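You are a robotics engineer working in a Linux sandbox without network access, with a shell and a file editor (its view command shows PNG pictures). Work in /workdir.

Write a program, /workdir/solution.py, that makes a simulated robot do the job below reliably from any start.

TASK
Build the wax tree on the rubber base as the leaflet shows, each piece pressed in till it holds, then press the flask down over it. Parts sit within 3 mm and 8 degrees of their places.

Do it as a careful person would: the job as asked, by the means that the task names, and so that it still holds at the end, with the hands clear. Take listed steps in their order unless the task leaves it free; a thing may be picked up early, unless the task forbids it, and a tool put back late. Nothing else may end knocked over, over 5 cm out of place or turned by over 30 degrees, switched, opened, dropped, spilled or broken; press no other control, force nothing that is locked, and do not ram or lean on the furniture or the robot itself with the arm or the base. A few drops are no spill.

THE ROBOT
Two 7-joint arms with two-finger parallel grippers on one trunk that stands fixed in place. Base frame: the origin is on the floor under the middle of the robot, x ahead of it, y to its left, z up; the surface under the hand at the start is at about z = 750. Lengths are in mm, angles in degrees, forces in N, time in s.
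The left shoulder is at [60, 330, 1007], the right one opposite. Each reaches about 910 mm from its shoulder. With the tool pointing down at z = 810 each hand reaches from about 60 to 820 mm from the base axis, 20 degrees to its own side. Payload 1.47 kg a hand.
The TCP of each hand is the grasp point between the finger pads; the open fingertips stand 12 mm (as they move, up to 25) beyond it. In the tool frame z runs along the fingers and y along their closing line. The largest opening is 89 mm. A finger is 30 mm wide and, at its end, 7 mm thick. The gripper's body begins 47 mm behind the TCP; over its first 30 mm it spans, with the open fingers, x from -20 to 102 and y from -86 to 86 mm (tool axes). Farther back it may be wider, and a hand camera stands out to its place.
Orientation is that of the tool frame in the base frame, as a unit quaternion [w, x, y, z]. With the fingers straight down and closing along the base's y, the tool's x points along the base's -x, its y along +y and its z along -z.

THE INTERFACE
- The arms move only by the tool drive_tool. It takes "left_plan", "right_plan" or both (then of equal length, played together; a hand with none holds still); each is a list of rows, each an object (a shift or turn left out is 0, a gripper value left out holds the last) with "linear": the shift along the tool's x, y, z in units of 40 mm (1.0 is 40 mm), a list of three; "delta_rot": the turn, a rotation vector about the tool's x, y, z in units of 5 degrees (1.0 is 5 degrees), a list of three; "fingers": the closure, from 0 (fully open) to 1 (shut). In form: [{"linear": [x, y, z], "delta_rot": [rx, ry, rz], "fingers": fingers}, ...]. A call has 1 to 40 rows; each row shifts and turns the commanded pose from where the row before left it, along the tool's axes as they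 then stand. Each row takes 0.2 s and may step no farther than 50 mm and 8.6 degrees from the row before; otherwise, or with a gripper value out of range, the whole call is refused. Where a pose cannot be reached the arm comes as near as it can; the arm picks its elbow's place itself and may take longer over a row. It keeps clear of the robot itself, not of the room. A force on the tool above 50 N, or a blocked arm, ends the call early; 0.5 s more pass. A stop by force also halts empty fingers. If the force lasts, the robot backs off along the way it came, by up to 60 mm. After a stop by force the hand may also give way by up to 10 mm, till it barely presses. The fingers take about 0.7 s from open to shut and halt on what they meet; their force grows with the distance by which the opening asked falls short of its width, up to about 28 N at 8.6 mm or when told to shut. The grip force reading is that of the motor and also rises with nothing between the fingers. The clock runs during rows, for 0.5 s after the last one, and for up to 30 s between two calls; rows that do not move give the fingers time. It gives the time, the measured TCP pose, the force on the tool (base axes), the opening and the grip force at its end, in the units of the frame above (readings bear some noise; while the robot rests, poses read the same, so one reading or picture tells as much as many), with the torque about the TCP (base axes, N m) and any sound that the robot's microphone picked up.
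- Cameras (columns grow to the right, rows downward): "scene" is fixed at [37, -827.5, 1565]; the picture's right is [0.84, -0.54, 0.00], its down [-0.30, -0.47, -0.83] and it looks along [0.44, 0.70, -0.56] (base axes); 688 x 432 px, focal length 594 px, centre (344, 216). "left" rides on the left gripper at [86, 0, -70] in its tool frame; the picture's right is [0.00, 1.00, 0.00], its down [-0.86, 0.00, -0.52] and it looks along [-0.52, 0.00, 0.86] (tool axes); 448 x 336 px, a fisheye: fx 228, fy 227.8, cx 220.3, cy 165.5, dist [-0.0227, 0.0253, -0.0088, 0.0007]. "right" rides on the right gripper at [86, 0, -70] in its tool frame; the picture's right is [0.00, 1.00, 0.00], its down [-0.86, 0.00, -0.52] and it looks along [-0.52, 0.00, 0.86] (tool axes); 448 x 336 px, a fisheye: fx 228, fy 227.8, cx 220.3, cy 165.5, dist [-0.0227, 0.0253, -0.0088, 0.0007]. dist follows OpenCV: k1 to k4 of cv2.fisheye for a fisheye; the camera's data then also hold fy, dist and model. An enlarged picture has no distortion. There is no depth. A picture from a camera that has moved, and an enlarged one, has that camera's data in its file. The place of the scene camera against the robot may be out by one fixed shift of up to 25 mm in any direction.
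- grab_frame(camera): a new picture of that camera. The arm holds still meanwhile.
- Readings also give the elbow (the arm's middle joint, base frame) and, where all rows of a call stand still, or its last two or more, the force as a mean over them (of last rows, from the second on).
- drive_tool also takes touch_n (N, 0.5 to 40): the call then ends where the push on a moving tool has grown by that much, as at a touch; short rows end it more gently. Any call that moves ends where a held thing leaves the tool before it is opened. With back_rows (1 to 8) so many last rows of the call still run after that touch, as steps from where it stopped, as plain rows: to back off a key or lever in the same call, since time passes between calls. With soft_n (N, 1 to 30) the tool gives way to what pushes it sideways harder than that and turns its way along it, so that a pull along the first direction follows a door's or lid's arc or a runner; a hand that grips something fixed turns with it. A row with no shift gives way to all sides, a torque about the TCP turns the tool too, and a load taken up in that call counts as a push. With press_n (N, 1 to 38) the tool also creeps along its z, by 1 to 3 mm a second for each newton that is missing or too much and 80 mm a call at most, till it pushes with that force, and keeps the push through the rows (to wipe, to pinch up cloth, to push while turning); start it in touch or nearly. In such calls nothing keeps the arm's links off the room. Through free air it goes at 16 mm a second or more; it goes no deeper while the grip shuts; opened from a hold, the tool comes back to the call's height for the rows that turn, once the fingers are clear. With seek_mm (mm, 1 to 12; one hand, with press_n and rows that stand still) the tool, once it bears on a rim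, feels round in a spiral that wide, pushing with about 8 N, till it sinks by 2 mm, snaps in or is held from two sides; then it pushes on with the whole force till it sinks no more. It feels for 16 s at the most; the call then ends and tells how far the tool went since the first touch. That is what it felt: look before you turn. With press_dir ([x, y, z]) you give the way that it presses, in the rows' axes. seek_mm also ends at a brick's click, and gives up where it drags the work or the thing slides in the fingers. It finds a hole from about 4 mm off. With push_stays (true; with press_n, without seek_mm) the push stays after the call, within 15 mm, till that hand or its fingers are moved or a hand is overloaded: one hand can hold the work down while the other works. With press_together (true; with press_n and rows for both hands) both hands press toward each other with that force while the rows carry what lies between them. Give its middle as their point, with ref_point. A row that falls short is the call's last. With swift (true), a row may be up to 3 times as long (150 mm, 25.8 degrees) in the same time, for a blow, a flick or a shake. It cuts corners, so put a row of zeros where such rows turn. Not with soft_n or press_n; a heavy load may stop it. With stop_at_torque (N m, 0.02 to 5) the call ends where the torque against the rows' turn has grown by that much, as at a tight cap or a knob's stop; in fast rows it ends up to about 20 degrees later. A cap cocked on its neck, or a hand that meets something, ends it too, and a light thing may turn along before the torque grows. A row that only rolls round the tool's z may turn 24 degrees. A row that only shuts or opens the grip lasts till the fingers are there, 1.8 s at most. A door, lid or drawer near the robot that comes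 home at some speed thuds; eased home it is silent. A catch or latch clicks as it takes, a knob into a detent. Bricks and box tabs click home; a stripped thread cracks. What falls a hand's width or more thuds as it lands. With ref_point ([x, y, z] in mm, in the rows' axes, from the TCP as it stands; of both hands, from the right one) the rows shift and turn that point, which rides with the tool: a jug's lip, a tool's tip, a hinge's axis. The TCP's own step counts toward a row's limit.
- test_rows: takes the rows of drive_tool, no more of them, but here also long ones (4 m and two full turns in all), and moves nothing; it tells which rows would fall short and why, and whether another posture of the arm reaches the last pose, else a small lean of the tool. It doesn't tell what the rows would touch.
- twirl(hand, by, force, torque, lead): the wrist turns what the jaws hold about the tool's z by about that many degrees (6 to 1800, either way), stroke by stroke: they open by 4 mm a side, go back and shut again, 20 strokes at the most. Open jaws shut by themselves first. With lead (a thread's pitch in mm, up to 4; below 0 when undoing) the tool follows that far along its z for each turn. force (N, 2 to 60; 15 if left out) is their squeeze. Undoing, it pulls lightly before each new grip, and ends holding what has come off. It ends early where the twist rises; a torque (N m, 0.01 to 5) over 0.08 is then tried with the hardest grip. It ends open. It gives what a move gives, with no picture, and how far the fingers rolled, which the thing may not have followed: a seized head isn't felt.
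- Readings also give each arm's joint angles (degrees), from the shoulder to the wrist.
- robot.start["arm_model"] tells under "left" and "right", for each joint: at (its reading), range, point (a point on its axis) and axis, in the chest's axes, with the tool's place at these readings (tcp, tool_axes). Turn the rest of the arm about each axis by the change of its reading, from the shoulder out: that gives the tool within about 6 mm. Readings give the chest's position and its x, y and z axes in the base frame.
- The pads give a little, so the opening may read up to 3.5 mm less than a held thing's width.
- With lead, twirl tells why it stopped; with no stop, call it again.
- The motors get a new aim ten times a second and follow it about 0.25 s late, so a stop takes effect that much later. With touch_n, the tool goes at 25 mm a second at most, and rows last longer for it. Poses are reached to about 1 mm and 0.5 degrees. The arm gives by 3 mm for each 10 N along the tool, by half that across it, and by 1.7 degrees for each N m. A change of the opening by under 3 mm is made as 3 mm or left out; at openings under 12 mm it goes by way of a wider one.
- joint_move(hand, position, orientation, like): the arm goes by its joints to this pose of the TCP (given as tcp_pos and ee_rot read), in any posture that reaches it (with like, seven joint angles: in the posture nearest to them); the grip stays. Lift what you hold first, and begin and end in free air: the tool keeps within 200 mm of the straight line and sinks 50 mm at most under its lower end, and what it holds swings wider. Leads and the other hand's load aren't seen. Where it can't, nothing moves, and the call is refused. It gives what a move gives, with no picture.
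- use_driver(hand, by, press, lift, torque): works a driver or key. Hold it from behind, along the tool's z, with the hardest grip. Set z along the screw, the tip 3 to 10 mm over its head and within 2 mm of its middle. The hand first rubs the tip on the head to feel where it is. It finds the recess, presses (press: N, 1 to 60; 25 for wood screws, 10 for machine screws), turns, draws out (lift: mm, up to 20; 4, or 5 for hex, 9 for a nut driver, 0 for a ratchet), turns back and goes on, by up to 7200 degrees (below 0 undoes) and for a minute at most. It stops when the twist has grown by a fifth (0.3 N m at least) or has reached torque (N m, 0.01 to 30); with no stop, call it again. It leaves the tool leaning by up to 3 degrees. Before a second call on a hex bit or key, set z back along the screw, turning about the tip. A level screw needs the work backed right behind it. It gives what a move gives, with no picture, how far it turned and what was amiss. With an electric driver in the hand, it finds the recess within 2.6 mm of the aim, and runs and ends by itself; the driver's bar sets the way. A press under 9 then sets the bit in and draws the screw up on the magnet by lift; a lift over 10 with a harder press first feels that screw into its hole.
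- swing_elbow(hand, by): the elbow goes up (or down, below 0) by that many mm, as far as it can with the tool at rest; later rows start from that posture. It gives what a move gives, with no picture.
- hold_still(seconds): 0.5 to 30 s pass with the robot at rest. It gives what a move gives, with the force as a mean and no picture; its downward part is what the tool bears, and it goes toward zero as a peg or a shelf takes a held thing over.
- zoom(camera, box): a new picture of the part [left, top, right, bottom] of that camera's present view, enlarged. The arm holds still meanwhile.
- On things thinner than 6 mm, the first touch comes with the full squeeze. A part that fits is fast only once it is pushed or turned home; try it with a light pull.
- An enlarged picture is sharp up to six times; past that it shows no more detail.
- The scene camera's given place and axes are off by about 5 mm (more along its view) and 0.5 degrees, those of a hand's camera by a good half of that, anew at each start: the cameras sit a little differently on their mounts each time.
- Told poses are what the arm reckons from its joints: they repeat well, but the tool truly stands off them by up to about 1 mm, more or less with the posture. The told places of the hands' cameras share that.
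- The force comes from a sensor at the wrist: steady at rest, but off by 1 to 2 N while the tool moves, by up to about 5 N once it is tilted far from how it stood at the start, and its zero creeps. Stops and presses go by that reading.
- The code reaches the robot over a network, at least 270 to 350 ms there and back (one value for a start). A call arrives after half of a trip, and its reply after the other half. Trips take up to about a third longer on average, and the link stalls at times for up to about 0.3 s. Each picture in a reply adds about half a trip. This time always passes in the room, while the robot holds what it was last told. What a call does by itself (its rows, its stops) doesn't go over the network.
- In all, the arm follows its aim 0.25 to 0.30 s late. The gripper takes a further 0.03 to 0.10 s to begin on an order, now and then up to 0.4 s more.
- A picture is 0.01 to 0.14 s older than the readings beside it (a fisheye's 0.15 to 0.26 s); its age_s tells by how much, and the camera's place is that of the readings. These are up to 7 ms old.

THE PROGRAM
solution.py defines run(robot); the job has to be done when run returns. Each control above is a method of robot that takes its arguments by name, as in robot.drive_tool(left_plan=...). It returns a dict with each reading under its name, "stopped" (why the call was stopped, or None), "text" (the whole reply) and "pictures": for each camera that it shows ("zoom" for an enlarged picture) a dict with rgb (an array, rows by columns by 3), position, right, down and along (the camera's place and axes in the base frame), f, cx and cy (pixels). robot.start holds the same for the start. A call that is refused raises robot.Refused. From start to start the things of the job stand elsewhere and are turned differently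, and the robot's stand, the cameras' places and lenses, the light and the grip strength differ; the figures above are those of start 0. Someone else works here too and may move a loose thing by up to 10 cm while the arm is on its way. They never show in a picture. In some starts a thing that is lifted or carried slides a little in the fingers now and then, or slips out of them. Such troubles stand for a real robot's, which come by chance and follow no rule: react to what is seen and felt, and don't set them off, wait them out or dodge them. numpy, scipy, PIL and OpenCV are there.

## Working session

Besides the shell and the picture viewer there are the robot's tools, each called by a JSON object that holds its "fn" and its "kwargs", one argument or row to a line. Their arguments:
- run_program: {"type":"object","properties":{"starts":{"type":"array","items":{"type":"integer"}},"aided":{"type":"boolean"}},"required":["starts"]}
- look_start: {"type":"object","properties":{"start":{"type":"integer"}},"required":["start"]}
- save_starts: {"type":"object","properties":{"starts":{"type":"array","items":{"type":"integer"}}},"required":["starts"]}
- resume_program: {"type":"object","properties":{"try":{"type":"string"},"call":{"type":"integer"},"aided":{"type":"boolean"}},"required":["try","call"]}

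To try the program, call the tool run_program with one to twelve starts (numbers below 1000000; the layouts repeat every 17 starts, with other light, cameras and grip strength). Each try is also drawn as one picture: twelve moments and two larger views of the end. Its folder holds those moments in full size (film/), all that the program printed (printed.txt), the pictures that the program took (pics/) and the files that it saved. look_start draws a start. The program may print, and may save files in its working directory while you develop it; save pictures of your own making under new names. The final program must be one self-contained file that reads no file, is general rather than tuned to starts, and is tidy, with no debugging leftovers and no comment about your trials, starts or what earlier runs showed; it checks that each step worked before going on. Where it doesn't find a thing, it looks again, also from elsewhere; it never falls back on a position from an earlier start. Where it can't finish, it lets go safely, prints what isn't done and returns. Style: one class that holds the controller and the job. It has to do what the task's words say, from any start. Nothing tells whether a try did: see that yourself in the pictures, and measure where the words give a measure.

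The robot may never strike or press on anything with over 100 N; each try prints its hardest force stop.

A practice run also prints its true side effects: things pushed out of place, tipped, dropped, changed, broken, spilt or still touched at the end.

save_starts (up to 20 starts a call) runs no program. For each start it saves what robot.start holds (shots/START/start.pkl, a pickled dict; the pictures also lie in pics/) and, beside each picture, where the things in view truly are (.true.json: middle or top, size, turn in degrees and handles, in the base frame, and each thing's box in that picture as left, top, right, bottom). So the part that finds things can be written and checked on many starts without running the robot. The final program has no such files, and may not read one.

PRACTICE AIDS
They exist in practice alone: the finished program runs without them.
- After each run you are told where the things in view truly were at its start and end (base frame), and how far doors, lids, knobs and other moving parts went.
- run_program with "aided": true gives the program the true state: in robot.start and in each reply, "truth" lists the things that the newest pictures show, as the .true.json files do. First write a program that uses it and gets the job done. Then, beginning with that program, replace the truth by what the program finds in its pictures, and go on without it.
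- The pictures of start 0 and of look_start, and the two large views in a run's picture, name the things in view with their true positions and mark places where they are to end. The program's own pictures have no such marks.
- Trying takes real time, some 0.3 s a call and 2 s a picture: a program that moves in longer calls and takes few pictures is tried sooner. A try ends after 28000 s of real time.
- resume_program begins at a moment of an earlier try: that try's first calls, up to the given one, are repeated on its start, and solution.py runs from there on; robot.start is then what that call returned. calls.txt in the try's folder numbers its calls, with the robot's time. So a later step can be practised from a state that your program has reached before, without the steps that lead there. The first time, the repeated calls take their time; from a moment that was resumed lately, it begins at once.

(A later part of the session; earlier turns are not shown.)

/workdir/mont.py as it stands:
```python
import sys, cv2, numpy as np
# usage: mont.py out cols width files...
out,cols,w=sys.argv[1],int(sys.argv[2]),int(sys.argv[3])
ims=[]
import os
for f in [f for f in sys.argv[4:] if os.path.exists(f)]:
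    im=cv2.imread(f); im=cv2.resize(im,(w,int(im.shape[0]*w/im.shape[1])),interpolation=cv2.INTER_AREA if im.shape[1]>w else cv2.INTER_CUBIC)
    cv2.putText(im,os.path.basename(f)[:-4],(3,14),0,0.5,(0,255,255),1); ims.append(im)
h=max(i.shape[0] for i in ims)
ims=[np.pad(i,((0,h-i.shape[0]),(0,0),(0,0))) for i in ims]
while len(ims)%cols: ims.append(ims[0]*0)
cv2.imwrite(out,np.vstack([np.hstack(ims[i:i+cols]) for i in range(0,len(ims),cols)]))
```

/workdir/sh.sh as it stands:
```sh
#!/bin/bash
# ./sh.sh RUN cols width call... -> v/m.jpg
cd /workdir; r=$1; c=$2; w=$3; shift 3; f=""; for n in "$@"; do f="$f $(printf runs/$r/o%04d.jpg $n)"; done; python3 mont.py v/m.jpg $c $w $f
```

```bash
cd /workdir && tail -25 runs/051_start51/log.txt | cut -c1-200; echo; awk -F'[][ ]' '$2>=660 && $2<=760' runs/051_start51/log.txt | grep -v ' fit ' | cut -c1-230; awk '$1>=668 && $1<=748' runs/051_start51/log2.txt | grep -v zoom | grep -v guess | cut -c1-170
```

```text
[889 1755] route  flask home 15 grasps left room 6.0 6.0 ease 25 z[ 0.  0. -1.] take[ 47  29   0  87   0  63 -72] put[ 21 -12   0 139   0  52 -98] (43s)
[896 1787]   fit sight_thing | m0.88 n0 s0 -0.2 0.2 -1.4 -0.2 0.2 0.0
[898 1791]   fit sight_thing | m0.74 n0 s0 0.5 0.2 -0.0 -0.0 0.0 -0.0
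[900 1795]  pick True l [ 468.2 -119.8  903.3] o5.6 F[0.  0.1 0.1] (18s)
[902 1798]   fit examine | m0.82 n0 s0 -0.1 0.1 0.8 -0.6 -0.1 -0.1
[902 1798]  lift True l [ 468.4 -119.3  928. ] o5.3 F[ 0.   0.1 -3.9] (3s)
[905 1804]   fit tree_stays | m0.91 n451 s390 0.5 -0.5 -0.0 0.0 -0.0 0.1
[907 1807]   fit sight_up | m0.88 n146 s119 -0.6 0.2 0.0 0.0 -0.0 0.4 | m0.94 n0 s0 -0.1 0.2 1.6 -0.6 -0.4 0.1
[909 1813]   fit sight_up | m0.96 n92 s86 0.2 0.2 0.0 0.0 -0.0 -0.2 | m0.97 n0 s0 -0.1 -0.0 0.5 0.0 0.1 -0.1
[911 1818]   fit sight_up | m0.97 n79 s76 0.2 0.4 0.0 0.0 -0.0 -0.0 | m0.98 n0 s0 -0.1 -0.1 0.7 -0.2 0.2 -0.1
[913 1822]   fit sight_up | m0.98 n126 s123 0.2 -0.3 0.0 0.0 -0.0 -0.0 | m0.90 n0 s0 -0.1 0.2 0.4 -0.1 0.2 -0.0
[915 1825]   fit sight_up | m0.99 n137 s134 0.1 -0.0 0.0 -0.0 -0.0 -0.0 | m0.89 n0 s0 -0.1 0.2 0.4 -0.1 0.2 -0.0
[917 1833]   lower False l [416.7 187.1 912.8] o5.3 F[-0.1  0.  -3.6] tip[-0.3  1.1  7.9] (4s)
[918 1833]   fit sight_up | m0.99 n140 s137 -0.3 0.2 -0.0 -0.0 -0.0 -0.1 | m0.89 n0 s0 -0.1 0.2 0.4 -0.1 0.2 -0.0
[918 1833]   sits True l [416.8 187.1 912.7] o5.3 F[-0.1  0.  -3.6] tip[0.  0.4 7.8] (0s)
[918 1833]  insert True l [416.8 187.1 912.7] o5.3 F[-0.1  0.  -3.6] (37s)
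[926 1852]    touch row 20
[926 1852]   lower True l [454.4 165.5 926.9] o73.9 F[-0.2  0.   0.5] (2s)
[927 1855]    heard: snap 22.0 [('heard', 'snap')]
[927 1855]   press None l [456.  164.7 925.9] o70.8 F[-1.4  1.1 17. ] (3s)
[928 1857]   !! stopped drive_tool stopped in row 5 (left hand): the held thing left the tool; the commanded pose is now the measured one
[929 1858]  press_flask None l [454.1 166.  958.6] o73.9 F[-0.3  0.2 -0.4] (12s)
[930 1858]  fit sight_thing | m1.28 n0 s1 0.1 -0.1 -1.6 -0.0 -0.2 -0.1
[930 1858] move True l [454.1 166.1 958.7] o73.9 F[-0.3  0.2 -0.4] (74s)
[939 1875] END

[666 1295]   lower False l [414.4 175.  874.8] o20.4 F[-0.8 -0.3 -0.3] tip[-21.   16.2  91.6] (3s)
[668 1295]   sits True l [414.5 175.  875. ] o20.4 F[-0.8 -0.3 -0.3] tip[-21.2  15.7  91.8] (0s)
[668 1295]  insert True l [414.5 175.  875. ] o20.4 F[-0.8 -0.3 -0.3] (38s)
[671 1300] move True l [385.8 167.8 878.1] o24.1 F[-0.4 -0.6 -0.3] (59s)
[671 1300] === part 12 signet
[671 1300]  still_seated True  (0s)
[671 1300] locate  signet [432.9 183.1 860. ] tilt 0 s0.00 m0.99 (0s)
[671 1300] route  signet home 12 grasps left room 2.5 3.0 ease 25 z[-0.  0. -1.] take[ 21  -7   0 138   0  48 -39] put[ 20  -7   0 138   0  48 -70] (1s)
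[676 1313]   !! REFUSED joint_move it found no way there; nothing moved
[676 1313]  pick !! False l [ 331.6  340.7 1054. ] o24.1 F[-0.8  0.2 -1.2] (7s)
[676 1313] move !! False l [ 331.6  340.7 1054. ] o24.1 F[-0.8  0.2 -1.2] (7s)
[676 1313] recover None l [ 331.6  340.7 1054. ] o24.1 F[-0.8  0.2 -1.2] (0s)
[676 1313] === part 12 signet
[676 1313]  still_seated True  (0s)
[676 1313] locate  signet [432.9 183.1 860. ] tilt 0 s0.00 m0.99 (0s)
[676 1313] route  signet home 12 grasps left room 2.5 3.0 ease 25 z[-0.  0. -1.] take[ 21  -7   0 138   0  48 -39] put[ 20  -7   0 138   0  48 -70] (2s)
[687 1333]  pick True l [430.4 186.  890.6] o9.2 F[-0.1  0.1 -0.6] (12s)
[688 1335]  lift True l [430.7 185.8 916.5] o9.2 F[ 0.  -0.1 -0.7] (1s)
[695 1350]   watch None watching eye [-276.8  -75.4  119.4] (7s)
[705 1365]   lower False l [433.1 186.8 890.7] o9.2 F[-0.7  0.3  1.7] tip[-21.4  16.5  90.8] (3s)
[707 1365]   sits True l [433.  186.7 890.6] o9.2 F[-0.7  0.3  1.7] tip[-21.4  16.1  91.1] (0s)
[707 1365]  insert True l [433.  186.7 890.6] o9.2 F[-0.7  0.3  1.7] (38s)
[708 1370]   heard: snap 15.0 [('heard', 'snap')]
[708 1370]  press None l [434.6 187.7 888.5] o9.2 F[-3.3  1.9 14.8] tip[-18.   15.7  89.1] (3s)
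[711 1374] move True l [431.4 188.5 910.2] o13.7 F[-0.2  0.3 -0.4] (58s)
[711 1374] === part 13 signet
[719 1390] locate  signet [377.2 341.2 753.7] tilt 83 s0.83 m0.99 (9s)
[719 1390] route  signet seat 13 grasps left room 3.5 3.3 ease 15 z[ 0.9  0.5 -0.2] take[ -2  -2   0 157   0  28   1] put[-36 -64 103 152 -36  29 121] (12s)
[729 1416]    touch row 6 
[729 1416]   lower True l [381.  342.4 775.8] o27.7 F[0.3 0.2 0.4] (1s)
[730 1417]  pick True l [380.2 341.9 776.3] o19.9 F[-0.5  0.5  0. ] (13s)
[732 1419]  lift True l [380.4 342.6 801.4] o19.9 F[-0.3  0.2 -0.5] (4s)
[735 1427]   !! REFUSED joint_move it found no way there; nothing moved
[735 1427]   !! REFUSED joint_move it found no way there; nothing moved
[735 1427]  insert !! False l [ 395.1  263.4 1023. ] o19.9 F[-0.7  0.4 -0.5] (6s)
[737 1430]  lift True l [ 394.9  263.3 1048.5] o19.9 F[-0.5  0.2 -0.5] (3s)
[737 1430]   !! REFUSED joint_move it found no way there; nothing moved
[738 1433]   !! REFUSED joint_move it found no way there; nothing moved
[738 1433]   !! REFUSED joint_move it found no way there; nothing moved
[738 1433]   !! REFUSED joint_move it found no way there; nothing moved
[738 1433]  insert !! False l [ 409.   206.4 1033.8] o19.9 F[-0.6 -0.4 -0.6] (4s)
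[740 1436]  lift True l [ 408.9  206.3 1059.3] o19.9 F[-0.4  0.  -0.6] (6s)
[740 1436]   !! REFUSED joint_move it found no way there; nothing moved
[741 1440]   !! REFUSED joint_move it found no way there; nothing moved
[748 1456]   watch None watching eye [177.6   0.9 164.3] (7s)
[758 1473]   lower False l [414.1 138.2 866.5] o19.9 F[-0.5 -0.5 -0.8] tip[-22.1 -15.1  92.5] (3s)
[760 1473]   sits True l [414.  138.2 866.5] o19.9 F[-0.5 -0.5 -0.8] tip[-21.8 -15.6  92.4] (0s)
[760 1473]  insert True l [414.  138.2 866.5] o19.9 F[-0.5 -0.5 -0.8] (46s)
669 drive_tool l [414.5, 174.9, 875.1] o24.1 F[0.0, -0.5, -0.7] M[0.03, -0.12, 0.03] E[ 174  304 1280] J[ -12   17   68  162 -112   95  140] 
670 drive_tool l [385.8, 168.0, 878.3] o24.1 F[-0.4, -0.6, -0.3] M[0.01, -0.06, 0.03] E[ 165  295 1284] J[  -9   16   73  164 -104   97  142] 
672 drive_tool r [441.1, 76.4, 977.6] o88.5 F[0.4, -1.1, 0.6] M[0.18, 0.04, 0.0] E[ 155 -232 1271] J[44 17  1 93  1 70 61] 
673 joint_move r [239.6, -560.2, 1024.8] o88.5 F[0.1, -1.3, 0.5] M[0.2, 0.0, 0.01] E[ -21 -222 1271] J[-52 -37   0 140   0  77 -52] 
674 drive_tool r [240.4, -560.1, 1025.2] o88.5 F[0.0, -1.0, 0.3] M[0.17, 0.0, 0.0] E[ -20 -223 1273] J[-52 -37   0 139   0  77 -52] 
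675 drive_tool l [385.8, 168.0, 1029.2] o24.1 F[0.0, -0.7, -0.7] M[0.03, -0.1, 0.06] E[ 173  495 1227] J[ -65   49  136  168 -106  110  103] 
676 joint_move l [331.6, 340.7, 1054.0] o24.1 F[-0.8, 0.2, -1.2] M[0.15, -0.08, -0.13] E[ 238  465 1203] J[-49  52 117 150 -70 156  33] 
677 joint_move l [287.9, 332.1, 1102.7] o24.1 F[-0.3, 0.5, -0.8] M[0.14, -0.02, -0.08] E[ 173  384 1277] J[-48  26 108 139 -52 153  -6] 
678 joint_move l [255.1, 316.5, 1067.2] o24.1 F[-0.8, 0.6, -0.8] M[0.11, -0.02, -0.1] E[  -8  264 1290] J[-15 -21  57 135 -30 118 -44] 
679 joint_move l [431.2, 186.3, 990.0] o24.1 F[-0.4, -0.1, -0.6] M[0.01, -0.08, -0.01] E[  38  336 1303] J[ 20 -14   0 128   0  66 -40] 
680 drive_tool l [431.1, 186.4, 990.0] o14.8 F[0.0, 0.1, -0.6] M[0.0, -0.02, -0.01] E[  38  336 1303] J[ 20 -14   0 128   0  66 -40] 
681 drive_tool l [430.9, 187.2, 962.6] o14.8 F[0.1, -0.1, -0.4] M[0.01, 0.0, -0.01] E[  45  335 1304] J[ 20 -13   0 131   0  62 -39] 
682 drive_tool l [430.9, 186.3, 936.9] o14.8 F[-0.1, 0.1, -0.6] M[-0.01, -0.04, -0.01] E[  52  332 1305] J[ 20 -11   1 134   0  56 -40] 
684 drive_tool l [430.7, 186.9, 906.6] o14.8 F[-0.1, -0.1, -0.6] M[0.01, -0.04, -0.01] E[  65  327 1304] J[ 20  -9   1 137   0  52 -39] 
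686 drive_tool l [430.5, 185.9, 890.7] o14.8 F[0.0, -0.1, -0.6] M[0.02, -0.02, -0.01] E[  71  325 1304] J[ 20  -7   1 139   0  48 -40] 
687 drive_tool l [430.4, 186.0, 890.6] o9.2 F[-0.1, 0.1, -0.6] M[0.0, -0.03, -0.01] E[  71  325 1304] J[ 20  -7   1 139   0  48 -40] 
688 drive_tool l [430.7, 185.8, 916.5] o9.2 F[0.0, -0.1, -0.7] M[0.03, -0.01, -0.01] E[  60  329 1305] J[ 20 -10   1 136   0  53 -40] 
689 drive_tool l [431.1, 186.3, 1014.9] o9.2 F[0.0, 0.1, -0.7] M[-0.01, -0.03, 0.0] E[  33  337 1303] J[ 19 -15   1 125   0  70 -40] 
690 joint_move l [433.4, 186.7, 1014.5] o9.2 F[-0.1, -0.2, -0.6] M[0.03, -0.03, -0.01] E[  37  341 1304] J[ 23 -15  -2 124   0  70 -70] 
692 drive_tool l [432.8, 187.0, 965.5] o9.2 F[-0.1, -0.2, -0.8] M[0.03, -0.03, -0.01] E[  47  336 1304] J[ 23 -13  -1 130   0  62 -69] 
693 drive_tool l [433.5, 186.1, 918.1] o9.2 F[-0.2, 0.1, -0.8] M[-0.01, -0.05, 0.0] E[  62  329 1304] J[ 23  -9  -1 135   0  54 -69] 
694 joint_move r [262.1, 138.2, 993.1] o88.5 F[-0.3, -1.8, 0.2] M[0.22, -0.01, 0.15] E[  66 -298 1303] J[ 73  -3   3 125 -44  49 -90] 
695 drive_tool r [263.6, 136.5, 966.5] o88.5 F[-0.7, -0.9, 0.2] M[0.11, -0.06, 0.07] E[  68 -289 1302] J[ 72  -2   3 127 -47  45 -86] 
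698 drive_tool l [433.5, 187.7, 903.4] o9.2 F[-0.2, 0.1, -0.6] M[-0.01, -0.05, -0.01] E[  67  329 1305] J[ 22  -8  -2 137   0  51 -71] 
701 drive_tool l [433.1, 186.5, 901.3] o9.2 F[-0.3, 0.0, -0.6] M[0.01, -0.06, -0.01] E[  69  327 1303] J[ 22  -8  -1 137   0  51 -69] 
704 drive_tool l [433.1, 186.6, 901.3] o9.2 F[-0.3, 0.2, -0.5] M[-0.02, -0.06, -0.01] E[  69  327 1303] J[ 22  -8  -1 137   0  51 -69] 
705 drive_tool l [433.1, 186.8, 890.7] o9.2 F[-0.7, 0.3, 1.7] M[0.01, -0.02, -0.01] E[  75  325 1304] J[ 22  -7  -1 138   0  49 -69] 
708 drive_tool l [434.6, 187.7, 888.5] o9.2 F[-3.3, 1.9, 14.8] M[-0.06, -0.03, -0.03] E[  68  328 1304] J[ 22  -8  -2 140   0  45 -71] 15.0
709 drive_tool l [434.5, 187.7, 887.8] o13.7 F[-0.3, -0.2, -0.5] M[0.04, -0.07, -0.01] E[  68  328 1304] J[ 22  -8  -2 140   0  45 -71] 
710 drive_tool l [431.4, 188.4, 910.2] o13.7 F[-0.2, 0.3, -0.4] M[-0.04, -0.05, -0.01] E[  55  333 1305] J[ 22 -11  -2 139   0  49 -70] 
712 drive_tool r [263.8, 136.0, 993.5] o88.5 F[-0.8, -1.2, -0.3] M[0.15, -0.13, 0.09] E[  65 -301 1302] J[ 72  -4   4 126 -44  48 -90] 
713 joint_move r [240.2, -559.6, 1024.8] o88.5 F[0.0, -1.2, 0.2] M[0.19, 0.0, 0.01] E[ -20 -221 1272] J[-53 -37   0 140   0  77 -52] 
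714 drive_tool r [239.7, -560.1, 1024.8] o88.5 F[-0.4, -1.5, 0.1] M[0.24, -0.07, 0.01] E[ -20 -221 1272] J[-53 -37   1 140   0  77 -52] 
715 drive_tool l [430.9, 188.4, 990.4] o13.7 F[0.0, -0.1, -0.5] M[0.01, -0.03, -0.01] E[  31  344 1302] J[ 22 -16  -1 130   0  63 -70] 
716 joint_move l [360.9, 304.7, 995.2] o13.7 F[0.0, -0.1, -0.7] M[0.05, -0.06, -0.01] E[ -75  393 1264] J[ 25 -40   1 151 -32  69  97] 
717 drive_tool l [360.9, 305.4, 964.7] o13.7 F[-0.3, -0.1, -0.5] M[0.04, -0.08, -0.02] E[ -70  387 1269] J[ 24 -38   1 155 -34  64 100] 
718 drive_tool l [360.8, 305.4, 964.8] o88.8 F[-0.4, -0.1, -0.7] M[0.05, -0.1, -0.04] E[ -70  387 1268] J[ 24 -38   1 155 -34  64 100] 
720 drive_tool l [361.0, 305.2, 983.1] o88.8 F[-0.5, 0.0, -0.7] M[0.03, -0.12, -0.05] E[ -75  390 1265] J[ 24 -39   1 153 -32  67  98] 
721 joint_move l [382.2, 343.0, 977.7] o88.8 F[-0.3, -0.1, -0.6] M[0.03, -0.06, -0.01] E[ -26  327 1291] J[ -2 -26   0 140   0  69   1] 
722 drive_tool l [382.1, 342.8, 977.7] o27.7 F[-0.2, 0.0, -0.7] M[0.01, -0.04, -0.01] E[ -26  327 1291] J[ -2 -27   0 140   0  69   1] 
723 drive_tool l [381.9, 342.4, 899.7] o27.7 F[-0.5, -0.2, -0.4] M[0.03, -0.09, 0.0] E[   0  328 1299] J[ -2 -21   0 149   0  55   1] 
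724 drive_tool l [381.4, 342.8, 820.5] o27.7 F[-0.3, 0.0, -0.3] M[0.0, -0.06, 0.0] E[  56  329 1305] J[ -2 -10   0 155   0  38   1] 
726 drive_tool l [380.8, 342.5, 790.6] o27.7 F[-0.1, 0.0, -0.4] M[0.01, -0.03, 0.0] E[  85  331 1304] J[ -2  -5   0 156   0  31   1] 
728 drive_tool l [380.9, 342.6, 778.4] o27.7 F[-0.1, 0.2, -0.3] M[-0.02, -0.03, 0.0] E[  98  331 1301] J[ -2  -2   0 156   0  29   1] 
729 drive_tool l [381.0, 342.4, 775.8] o27.7 F[0.3, 0.2, 0.4] M[-0.01, -0.05, -0.01] E[ 100  331 1302] J[ -2  -2   0 156   0  29   1] 
730 drive_tool l [380.2, 341.9, 776.3] o19.9 F[-0.5, 0.5, 0.0] M[0.0, -0.08, 0.0] E[ 100  332 1301] J[ -2  -2   0 156   0  29   1] 
731 drive_tool l [380.3, 342.4, 801.6] o19.9 F[-0.3, 0.2, -0.5] M[-0.02, -0.06, 0.0] E[  74  331 1304] J[ -2  -7   0 156   0  34   1] 
733 drive_tool l [380.2, 342.7, 991.7] o19.9 F[-0.2, 0.0, -0.8] M[0.0, -0.04, 0.0] E[ -28  326 1291] J[ -2 -27   0 138   0  72   1] 
734 joint_move l [351.5, 334.7, 1014.6] o19.9 F[-0.6, 0.4, -0.8] M[0.08, -0.06, -0.08] E[  32  278 1299] J[-16 -14  50 135 -38  98  49] 
735 joint_move l [395.1, 263.4, 1023.0] o19.9 F[-0.7, 0.4, -0.5] M[0.07, -0.07, -0.14] E[  43  265 1297] J[-26 -11  76 137 -56  97  78] 
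736 drive_tool l [394.9, 263.4, 1048.5] o19.9 F[-0.5, 0.2, -0.5] M[0.06, -0.06, -0.1] E[  14  258 1291] J[-21 -17  69 136 -54  95  72] 
738 joint_move l [409.0, 206.4, 1033.8] o19.9 F[-0.6, -0.4, -0.6] M[0.08, -0.06, -0.05] E[  20  255 1292] J[-24 -15  80 138 -61  90  91] 
739 drive_tool l [408.6, 206.2, 1059.3] o19.9 F[-0.4, 0.0, -0.6] M[0.08, -0.08, -0.08] E[  -4  257 1288] J[-18 -19  72 137 -59  89  86] 
741 joint_move l [413.0, 175.1, 1034.4] o19.9 F[-0.4, 0.1, -0.8] M[0.08, -0.11, -0.08] E[  14  257 1292] J[-21 -15  80 138 -64  88 100] 
742 joint_move l [412.6, 156.8, 1030.2] o19.9 F[-0.4, -0.6, -0.6] M[0.06, -0.08, -0.01] E[ 146  317 1291] J[-29  15  98 137 -79 112 113] 
743 joint_move l [413.2, 137.2, 1025.4] o19.9 F[-0.5, -0.3, -0.6] M[0.06, -0.09, -0.04] E[ 168  334 1284] J[-30  21 102 137 -83 113 127] 
745 drive_tool l [413.5, 137.4, 959.1] o19.9 F[-0.7, -0.6, -0.7] M[0.08, -0.12, -0.03] E[ 193  297 1271] J[ -8  23  77 138 -84 111 137] 
746 drive_tool l [412.7, 138.1, 892.4] o19.9 F[-0.3, -0.3, -0.7] M[0.07, -0.11, -0.03] E[ 243  268 1232] J[  4  35  63 137 -88 116 146] 
747 joint_move r [443.4, 70.4, 977.5] o88.5 F[-0.2, -1.5, 0.5] M[0.23, -0.05, -0.01] E[ 156 -234 1272] J[44 17  1 93  0 71 45] 
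748 drive_tool r [520.1, 152.8, 948.2] o88.5 F[-0.3, -1.6, 0.1] M[0.24, -0.04, 0.0] E[ 233 -154 1174] J[45 45  1 53  0 82 46] 
```

```bash
cd /workdir && awk -F'[][ ]' '$2>=570 && $2<=800' runs/051_start58/log.txt | grep -v ' fit ' | cut -c1-200; awk '$1>=584 && $1<=606' runs/051_start58/log2.txt | grep -v zoom | grep -v guess | cut -c1-150
```

```text
[573 1138]  pick True l [606.3 225.3 891.4] o9.2 F[-0.2 -0.3  0.7] (13s)
[574 1141]  twist True l [609.3 228.1 891.1] o9.2 F[ 0.  -0.2  0.5] (2s)
[575 1144]   heard: snap 15.0 [('heard', 'snap')]
[575 1144]  press None l [613.7 230.8 888.3] o9.2 F[-0.7  2.  14.7] tip[13.4 26.9 88.7] (2s)
[578 1148] move True l [609.5 230.5 907.1] o13.6 F[ 0.  -0.2  0.4] (20s)
[578 1148] === part 11 signet
[583 1156] locate  signet [331.   14.6 753.7] tilt 84 s0.84 m1.00 (5s)
[583 1156] route  signet seat 11 grasps left room 3.5 6.0 ease 19 z[ 0.2  1.  -0.1] take[ 93  14 -42 140  19  30 119] put[ 44  59  -4  70 -63 105 134] (20s)
[593 1186]    touch row 9 
[593 1186]   lower True l [331.8  20.8 774.5] o27.5 F[-0.2 -0.4  0.8] (1s)
[594 1187]  pick True l [331.8  20.8 774.7] o20.1 F[-0.4 -0.1  1. ] (11s)
[596 1190]  lift True l [331.8  21.  799.8] o20.1 F[-0.1  0.   0.5] (4s)
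[602 1202]   watch None parked eye [-284.6 -732.   244.7] (0s)
[603 1202]   GRIP !! lost m0.10 [0. 0. 0. 0. 0. 0.]
[603 1202]  insert !! False l [605.4 151.7 894.3] o8.8 F[-0.1 -0.8  0.9] (9s)
[603 1202]  lift !! False l [605.4 151.7 894.3] o8.8 F[-0.1 -0.8  0.9] (0s)
[603 1202] move !! False l [605.4 151.7 894.3] o8.8 F[-0.1 -0.8  0.9] (24s)
[609 1223]    touch row 31
[609 1223]   lower True l [450.9 185.4 774.3] o8.8 F[-0.1  0.1  0.6] tip[-154.8  -34.4    0.8] (3s)
[611 1226]  set_down True l [451.  185.1 804.2] o24.5 F[-0.2  0.   0.2] (11s)
[611 1226] recover None l [451.  185.1 804.2] o24.5 F[-0.2  0.   0.2] (11s)
[611 1226] === part 11 signet
[616 1233] locate  signet [450.8 177.  758.2] tilt 68 s0.94 m1.00 (5s)
[616 1233] route  signet drag left [-40.   -1.3   0. ] (1s)
[622 1251]   lower False l [471.2 182.7 790.4] o12.2 F[-0.2  0.2  0.5] (2s)
[624 1257]  drag True l [431.5 181.4 820.8] o12.2 F[-0.4  0.3  0.1] (8s)
[624 1257] move True l [431.5 181.4 820.8] o12.2 F[-0.4  0.3  0.1] (8s)
[624 1257] === part 11 signet
[629 1264] locate  signet [440.2 175.5 753.6] tilt 84 s0.88 m0.99 (5s)
[629 1264] route  signet seat 11 grasps left room 3.5 6.0 ease 18 z[ 0.2  1.  -0.1] take[ 66  13 -42 141  18  29 121] put[ 44  59  -4  71 -63 104 134] (22s)
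[639 1291]    touch row 8 
[639 1291]   lower True l [438.  180.1 774.4] o27.5 F[ 0.  -0.2  0.8] (1s)
[640 1292]  pick True l [438.  180.1 774.6] o20.1 F[0.1 0.3 1.1] (12s)
[642 1294]  lift True l [437.9 180.9 799.8] o20.1 F[-0.1  0.   0.4] (3s)
[647 1306]   watch None parked eye [-285.2 -732.2  244.6] (0s)
[648 1306]   GRIP !! lost m0.17 [0. 0. 0. 0. 0. 0.]
[648 1306]  insert !! False l [610.1 151.5 894.5] o8.8 F[ 0.  -0.4  0.9] (11s)
[648 1306]  lift !! False l [610.1 151.5 894.5] o8.8 F[ 0.  -0.4  0.9] (0s)
[648 1306] move !! False l [610.1 151.5 894.5] o8.8 F[ 0.  -0.4  0.9] (26s)
[649 1310]   !! REFUSED joint_move it found no way there; nothing moved
[654 1332]    touch row 31
[654 1332]   lower True l [404.9 178.3 774.7] o8.8 F[0.1 0.2 0.8] tip[-176.9   -7.4    1.5] (4s)
[656 1335]  set_down True l [405.  177.3 805. ] o24.1 F[-0.3  0.3  0.2] (19s)
[656 1335] recover None l [405.  177.3 805. ] o24.1 F[-0.3  0.3  0.2] (20s)
[687 1385] survey None missing 0 wall 634 front 629 (72s)
[687 1385] === part 11 signet
[691 1417] locate  signet [415.4 185.5 758.3] tilt 68 s0.92 m1.00 (13s)
[691 1417] route  signet drag left [ 20.5 -34.3   0. ] (1s)
[697 1436]   lower False l [401.2 200.8 791.2] o12.2 F[-0.2  0.4  0.2] (2s)
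[699 1442]  drag True l [421.7 166.5 820.7] o12.2 F[-0.3  0.6 -0.1] (9s)
[699 1442] move True l [421.7 166.5 820.7] o12.2 F[-0.3  0.6 -0.1] (9s)
[699 1442] === part 11 signet
[704 1449] locate  signet [631.5 -41.  753.9] tilt 83 s0.87 m0.99 (6s)
[704 1449] route  signet table None rough_grasps left room 3.5 6.0 ease 18 z[-0. -0. -1.] take[   9   63   43   64  -41   66 -133] put[  15    2    0  151    0   25 -110] (23s)
[714 1479]    touch row 11
[714 1479]   lower True l [626.9 -42.3 773.9] o27.5 F[-0.5  0.4  1. ] (1s)
[715 1480]  pick True l [626.9 -42.2 774.2] o20.1 F[-0.5  0.3  0.5] (14s)
[717 1482]  lift True l [626.4 -42.4 799.2] o20.1 F[-0.2  0.5  0.3] (3s)
[724 1501]    touch row 11
[724 1501]   lower True l [407.8 235.4 775.7] o20.1 F[-0.4  0.3  0.4] tip[-206.9   33.2    2.5] (2s)
[726 1504]  set_down True l [406.7 234.8 805.6] o24.1 F[-0.6  0.4  0.2] (14s)
[726 1504] move True l [406.7 234.8 805.6] o24.1 F[-0.6  0.4  0.2] (31s)
[726 1504] === part 11 signet
[731 1511] locate  signet [410.  240.5 753.7] tilt 84 s0.84 m0.99 (6s)
[731 1511] route  signet seat 11 grasps left room 3.5 6.0 ease 19 z[ 0.2  1.  -0.1] take[ 13   3   0 150   0  25  52] put[ 44  59  -4  70 -63 104 134] (15s)
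[741 1540]    touch row 8 
[741 1540]   lower True l [414.  244.7 774.7] o27.5 F[0.  0.6 0.7] (1s)
[742 1542]  pick True l [414.1 244.6 774.9] o20.1 F[-0.1  0.7  1.1] (14s)
[744 1544]  lift True l [413.6 245.2 799.6] o20.1 F[-0.2  0.7  0.3] (3s)
[749 1557]   watch None parked eye [-285.7 -732.6  244.2] (1s)
[750 1557]   GRIP !! lost m0.02 [0. 0. 0. 0. 0. 0.]
[750 1557]  insert !! False l [606.9 151.8 895. ] o8.8 F[-0.4  0.1  0.6] (13s)
[750 1557]  lift !! False l [606.9 151.8 895. ] o8.8 F[-0.4  0.1  0.6] (0s)
[750 1557] move !! False l [606.9 151.8 895. ] o8.8 F[-0.4  0.1  0.6] (30s)
[756 1580]    touch row 33
[756 1580]   lower True l [ 494.7 -196.3  774. ] o8.5 F[-0.1  0.5  0.7] tip[-132.8 -408.     0.4] (4s)
[758 1583]  set_down True l [ 494.5 -196.3  804.3] o24.8 F[-0.3  0.7  0.3] (15s)
[758 1583] recover None l [ 494.5 -196.3  804.3] o24.8 F[-0.3  0.7  0.3] (16s)
[758 1583] === part 11 signet
[763 1591] locate  signet [516.5 300.1 753.9] tilt 83 s0.87 m0.99 (5s)
[763 1591] route  signet seat 11 grasps left room 3.5 5.2 ease 20 z[ 0.5  0.9 -0.1] take[ 45  20 -41 132  24  33 120] put[ 43  45   0  94 -75  92 116] (2s)
[773 1612]    touch row 7 
[773 1612]   lower True l [505.5 307.3 774.6] o27.5 F[-0.3  0.8  0.3] (1s)
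[774 1614]  pick True l [505.5 307.2 774.8] o20.4 F[-0.5  0.7  0.9] (11s)
[776 1616]  lift True l [505.7 307.  799.8] o20.4 F[-0.4  0.9 -0.1] (3s)
[781 1628]   watch None parked eye [-285.6 -732.7  243.9] (1s)
[788 1639]   lower False l [608.4 152.  875.9] o20.4 F[-0.2  0.1  0.5] tip[  8.1 -25.3  92.7] (2s)
[789 1639]   sits True l [608.5 152.  875.8] o20.4 F[-0.2  0.1  0.5] tip[  8.2 -25.1  92.8] (0s)
[789 1639]  insert True l [608.5 152.  875.8] o20.4 F[-0.2  0.1  0.5] (24s)
[792 1643] move True l [599.9 123.7 878.5] o24.1 F[-0.2  0.6  0.4] (42s)
[792 1643] === part 11 signet
[792 1643]  still_seated True  (0s)
[792 1643] locate  signet [611.5 172.3 859.7] tilt 0 s0.00 m0.98 (0s)
[792 1643] route  signet home 11 grasps left room 2.1 5.6 ease 25 z[-0. -0. -1.] take[15 24  0 97  0 58  4] put[ 16  24   0  97   0  58 -73] (1s)
584 drive_tool l [349.9, 47.4, 984.3] o88.7 F[0.3, 0.3, -0.1] M[-0.03, 0.02, -0.01] E[  45  337 1304] J[  28  -13    0  132   34   66 -106] 
585 joint_move l [331.8, 19.8, 976.7] o88.7 F[-0.3, -0.2, 0.2] M[0.04, -0.06, 0.01] E[  94  364 1301] J[ 91 -14 -39 127 -10  64 142] 
586 drive_tool l [331.7, 19.9, 976.5] o27.5 F[-0.2, -0.3, 0.4] M[0.05, -0.04, 0.01] E[  94  364 1301] J[ 91 -14 -39 127 -10  64 142] 
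587 drive_tool l [331.7, 20.5, 898.3] o27.5 F[-0.4, -0.1, 0.5] M[0.02, -0.07, 0.01] E[  94  330 1302] J[ 89  -7 -40 135  -6  50 138] 
588 drive_tool l [331.4, 19.7, 820.4] o27.5 F[-0.1, -0.2, 0.5] M[0.03, -0.03, 0.01] E[  94  266 1295] J[ 88   4 -39 140   4  36 130] 
590 drive_tool l [331.1, 20.7, 789.5] o27.5 F[-0.3, -0.2, 0.6] M[0.02, -0.05, 0.01] E[  92  236 1288] J[ 90  10 -41 140  13  31 123] 
592 drive_tool l [331.5, 20.8, 777.7] o27.5 F[-0.3, -0.2, 0.6] M[0.03, -0.06, 0.01] E[  93  225 1282] J[ 90  13 -39 140  15  29 122] 
593 drive_tool l [331.8, 20.8, 774.5] o27.5 F[-0.2, -0.4, 0.8] M[0.03, -0.03, 0.01] E[  93  221 1282] J[ 89  13 -39 140  16  29 122] 
594 drive_tool l [331.8, 20.8, 774.7] o20.1 F[-0.4, -0.1, 1.0] M[0.02, -0.05, 0.01] E[  94  222 1281] J[ 89  13 -39 140  16  29 122] 
595 drive_tool l [331.6, 20.9, 799.9] o20.1 F[-0.1, 0.0, 0.5] M[0.0, -0.03, 0.0] E[  93  247 1291] J[ 91   8 -42 140   9  33 127] 
597 drive_tool l [332.4, 20.7, 990.3] o20.1 F[-0.3, -0.1, 0.5] M[0.01, -0.06, 0.0] E[  95  370 1300] J[ 92 -15 -39 125 -11  67 143] 
598 joint_move l [460.8, 126.5, 999.8] o8.8 F[-0.2, -0.6, 0.7] M[0.0, -0.01, 0.02] E[ 102  254 1292] J[ 84   8 -41 110 -33  83 132] 
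599 joint_move l [552.3, 198.6, 1025.4] o8.8 F[-0.5, -0.5, 0.8] M[-0.12, 0.06, 0.0] E[ 137  139 1222] J[ 78  35 -44 100 -53  91 124] 
601 drive_tool l [604.4, 152.4, 959.1] o8.8 F[-0.1, -0.5, 0.7] M[-0.11, 0.06, 0.05] E[ 186   99 1146] J[ 68  54 -39  81 -46  90 121] 
602 drive_tool l [605.5, 151.7, 894.3] o8.8 F[-0.1, -0.8, 0.9] M[-0.13, 0.07, 0.07] E[ 200   88 1112] J[ 66  61 -37  78 -43  89 126] 
604 drive_tool l [549.9, 199.7, 1024.9] o8.8 F[-0.3, -0.7, 0.8] M[-0.12, 0.06, 0.04] E[ 137  140 1223] J[ 78  35 -44 100 -53  91 124] 
605 joint_move l [485.1, 232.8, 997.9] o8.8 F[-0.1, -0.1, 0.6] M[-0.06, -0.01, 0.02] E[ 132  272 1290] J[ 52   8 -24 106 -27  88 111] 
606 joint_move l [450.4, 185.6, 990.5] o8.8 F[-0.1, 0.0, 0.3] M[0.01, -0.02, 0.0] E[  55  331 1305] J[ 20 -10   0 124   0  66 106] 
```

```bash
cd /workdir && ls runs/051_start51/pics | tail -6; python3 mont.py v/m.jpg 2 600 $(ls runs/051_start51/pics/*zoom*.png | tail -2)
```

```text
985_zoom.json
985_zoom.png
987_zoom.json
987_zoom.png
990_zoom.json
990_zoom.png
```

View /workdir/v/m.jpg

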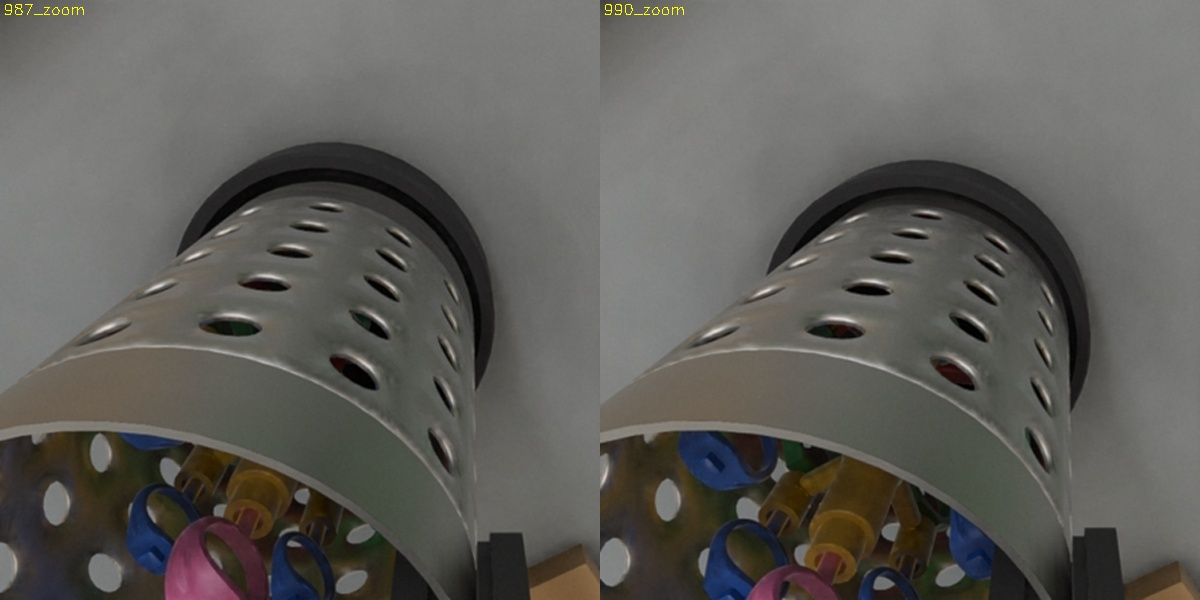

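```bash
cd /workdir && tail -12 runs/051_start51/log2.txt | cut -c1-150;  ls runs/051_start51 runs/051_start51/film | grep -v '^o0' | grep -v state_ | head -40; for r in 58 59; do grep -a -n 'o8\.[0-9] ' runs/051_start$r/log2.txt | awk -F: 'NR==1||$1>p+12{print} {p=$1}' | cut -c1-160; done
```

```text
928 drive_tool l [451.7, 167.2, 940.1] o73.9 F[-0.1, 0.0, -0.2] M[0.02, -0.03, 0.0] E[  77  321 1304] J[ 19  -6   2 128   0  58   0] 
929 drive_tool l [454.1, 166.0, 958.6] o73.9 F[-0.3, 0.2, -0.4] M[-0.03, -0.06, 0.0] E[  73  323 1303] J[ 19  -7   3 126   0  61   0] 
930 zoom 
931 drive_tool l [454.0, 166.1, 982.4] o73.9 F[0.2, 0.1, -0.3] M[-0.01, 0.0, 0.0] E[  66  325 1305] J[ 19  -8   3 123   0  64   0] 
932 joint_move l [329.6, 370.1, 1025.1] o73.9 F[-0.1, 0.1, -0.1] M[-0.01, -0.04, 0.0] E[ -25  139 1219] J[-57 -52  33 140  25  87 -37] 
933 drive_tool l [329.9, 370.0, 1025.2] o73.9 F[-0.3, 0.2, -0.3] M[-0.03, -0.06, 0.0] E[ -25  140 1220] J[-57 -52  33 140  25  87 -37] 
934 joint_move l [373.3, 269.1, 1023.3] o73.9 F[-0.1, 0.5, 0.0] M[-0.04, -0.04, 0.03] E[  56  335 1304] J[ 14 -11  -5 117   1  96  47] 
935 joint_move l [401.6, 210.7, 1006.9] o73.9 F[-0.4, 0.5, -0.5] M[-0.01, -0.05, 0.01] E[ 134  275 1289] J[ 47   8 -20 102 -11 105  89] 
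936 joint_move l [409.8, 109.9, 990.8] o73.9 F[-0.2, 0.2, -0.4] M[0.04, -0.05, -0.03] E[ 105  152 1241] J[ 86  29 -42  95 -23 105 133] 
937 drive_tool l [453.8, 55.0, 959.4] o73.9 F[-0.2, 0.3, -0.4] M[0.03, -0.06, -0.04] E[ 143  102 1179] J[ 77  46 -39  74 -17 108 128] 
938 drive_tool l [453.5, 55.1, 959.5] o88.8 F[-0.4, 0.7, -0.4] M[0.01, -0.06, -0.06] E[ 143  102 1179] J[ 77  46 -39  74 -17 108 128] 
939 zoom 
runs/051_start51:
calls.txt
film
film.png
log.txt
log2.txt
pics
printed.txt
solution.py

runs/051_start51/film:
00_0s.png
01_55s.png
02_124s.png
03_199s.png
04_309s.png
05_431s.png
06_659s.png
07_861s.png
08_1059s.png
09_1309s.png
10_1532s.png
11_1876s.png
634:598 joint_move l [460.8, 126.5, 999.8] o8.8 F[-0.2, -0.6, 0.7] M[0.0, -0.01, 0.02] E[ 102  254 1292] J[ 84   8 -41 110 -33  83 132] 
686:647 drive_tool l [610.0, 151.5, 894.4] o8.8 F[0.0, -0.4, 0.9] M[-0.13, 0.04, 0.06] E[ 274  129 1060] J[ 44  69  -7  49 -59 116 126] 
787:748 drive_tool l [607.3, 152.4, 959.7] o8.8 F[-0.8, 0.1, 1.0] M[-0.16, 0.05, -0.08] E[ 245  144 1148] J[ 46  51  -5  71 -65 109 127] 
635:563 joint_move l [656.6, 82.6, 1024.8] o8.8 F[0.1, -0.8, 0.2] M[-0.05, 0.03, 0.09] E[ 239  263 1234] J[  10   31   40  103 -107   90  126] 
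1309:1177 drive_tool l [541.1, 76.4, 837.1] o8.0 F[2.1, 0.4, 2.7] M[-0.22, -0.42, 0.06] E[ 246  289 1235] J[ 12  29   2 142 146  83 -87] 
```

```bash
cd /workdir && awk -F'[][ ]' '$2>=305 && $2<=420' runs/051_start59/log.txt | cut -c1-190 | head -70; ./sh.sh 051_start59 4 330 321 323 329 330 332 333 334 335
```

```text
[306 596]  fit sight_thing | m0.82 n492 s357 0.5 -0.3 -0.1 -0.0 0.0 0.2 | m0.85 n151 s118 1.5 -0.5 0.1 0.5 -0.3 -2.5
[306 596] move True l [679.9  60.7 855.6] o12.7 F[ 0.5 -0.5  0. ] (52s)
[306 596] === part 6 band
[314 610] locate  band [644.3 -26.1 771.9] tilt 0 s0.94 m1.00 (8s)
[314 610] route  band home 6 grasps left room 3.5 3.5 ease 25 z[-0. -0. -1.] take[ 31  54   0  62   0  62 120] put[ 19  38   0  83   0  57 -73] (2s)
[320 627]   fit sight_thing | m0.89 n222 s184 0.4 -0.4 -1.9 4.2 0.2 2.3
[322 630]   fit sight_thing | m0.83 n216 s160 0.1 -0.0 -0.4 0.5 -0.4 -1.0
[324 634]  pick True l [645.  -28.9 800.5] o6.0 F[ 0.1 -0.5  0.4] (9s)
[325 636]  lift True l [645.2 -28.5 825.9] o6.0 F[ 0.3 -0.4 -0.2] (2s)
[328 644]   fit tree_stays | m0.87 n503 s408 -1.3 -0.3 -0.0 0.0 0.0 -0.2
[333 660]   watch None watching eye [-277.8  -74.1  120.8] (8s)
[335 660]   fit sight_up | m0.81 n1461 s1138 1.1 -0.5 0.1 -0.1 0.1 1.4 | m0.18 n78 s-18 0.3 0.0 0.3 -0.2 0.3 -0.0
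[335 660]   GRIP !! lost m0.18 [0. 0. 0. 0. 0. 0.]
[335 660]  insert !! False l [651.9 112.4 867.7] o4.8 F[ 0.5 -0.6  0. ] (31s)
[336 668]  lift True l [652.  112.4 892.8] o4.8 F[ 0.4 -0.5 -0.4] (5s)
[342 678]   fit tree_stays | m0.87 n490 s392 -0.9 0.5 -0.0 0.0 0.0 -1.4
[347 692]   watch None watching eye [-277.2  -74.1  120.4] (8s)
[349 692]   fit sight_up | m0.81 n1476 s1164 1.1 -0.7 0.1 -0.1 0.1 1.4 | m0.17 n82 s-20 0.2 0.0 1.0 -0.5 0.4 -0.0
[349 692]   GRIP !! lost m0.17 [0. 0. 0. 0. 0. 0.]
[349 692]  insert !! False l [652.8 112.3 868.2] o4.8 F[ 0.4 -0.8  0. ] (26s)
[350 700]  lift True l [652.3 112.1 892.8] o4.8 F[ 0.5 -0.6 -0.2] (4s)
[356 709]   fit tree_stays | m0.86 n496 s396 -1.1 0.7 0.0 0.0 0.0 -1.4
[361 723]   watch None watching eye [-278.   -74.1  120.3] (8s)
[363 723]   fit sight_up | m0.83 n1474 s1176 1.0 -0.6 -0.0 -0.1 0.1 1.4 | m0.16 n74 s-19 0.2 -0.0 0.1 -0.1 0.3 0.0
[363 723]   GRIP !! lost m0.16 [0. 0. 0. 0. 0. 0.]
[363 723]  insert !! False l [651.7 112.4 867.5] o4.8 F[ 0.5 -0.7 -0.2] (24s)
[364 731]  lift True l [651.9 112.7 892.4] o4.8 F[ 0.5 -0.8 -0.2] (4s)
[370 741]   fit tree_stays | m0.85 n495 s386 -0.8 0.7 -0.0 0.0 0.0 -1.5
[375 755]   watch None watching eye [-277.9  -74.6  119.6] (6s)
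[377 755]   fit sight_up | m0.82 n1469 s1169 0.7 -0.5 0.1 -0.1 0.1 1.6 | m0.17 n78 s-20 0.0 0.0 0.7 -0.6 -0.3 0.0
[377 755]   GRIP !! lost m0.17 [0. 0. 0. 0. 0. 0.]
[377 755]  insert !! False l [652.3 112.  867.9] o4.8 F[ 0.6 -0.6 -0.1] (20s)
[378 762]  lift True l [652.3 112.  892.7] o4.8 F[ 0.8 -0.7 -0.2] (3s)
[378 762] move !! False l [652.3 112.  892.7] o4.8 F[ 0.8 -0.7 -0.2] (148s)
[387 792]    touch row 32
[387 792]   lower True l [554.4  57.  776.1] o4.8 F[ 0.5 -0.5  0.2] tip[-117.3  -38.4  -19.2] (5s)
[389 795]  set_down True l [554.3  54.8 805.6] o12.7 F[ 0.5 -0.6 -0.1] (18s)
[389 795] recover None l [554.3  54.8 805.6] o12.7 F[ 0.5 -0.6 -0.1] (22s)
[389 795] === part 6 band
[394 802] locate  band [554.3  49.5 758.2] tilt 68 s0.94 m1.00 (5s)
[394 802] route  band drag left [39.9 -2.4 -0. ] (1s)
[400 823]   lower False l [534.6  43.8 790.9] o12.7 F[ 0.4 -0.8  0. ] (2s)
[402 828]  drag True l [574.5  41.5 821.1] o12.7 F[ 0.5 -0.7  0. ] (9s)
[402 828] move True l [574.5  41.5 821.1] o12.7 F[ 0.5 -0.7  0. ] (9s)
[402 828] === part 6 band
[407 836] locate  band [564.   52.1 753. ] tilt 86 s0.89 m1.00 (4s)
[407 836] route  band seat 6 grasps left room 3.7 1.5 ease 14 z[ 0.8  0.6 -0.1] take[ 29  36   0  97  -2  47 -34] put[ 79  62 -46  98 -58  52 139] (8s)
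[413 850]   fit sight_thing | m0.91 n307 s265 0.3 -0.7 0.7 0.3 2.6 -0.1
[415 854]   fit sight_thing | m0.90 n287 s245 -0.0 -0.0 -0.2 0.3 -0.0 -0.0
[417 859]    touch row 9 
[417 859]   lower True l [567.7  43.5 775.8] o27.6 F[ 0.2 -0.4  0.8] (1s)
[418 860]  pick True l [567.6  43.4 776. ] o20.4 F[ 0.3 -0.8  0.8] (11s)
[420 862]   fit examine | m0.81 n227 s161 -0.2 0.1 0.3 -0.9 -1.0 0.9
[420 862]  lift True l [567.3  44.1 801.1] o20.4 F[ 0.6 -0.5  0.1] (3s)
```

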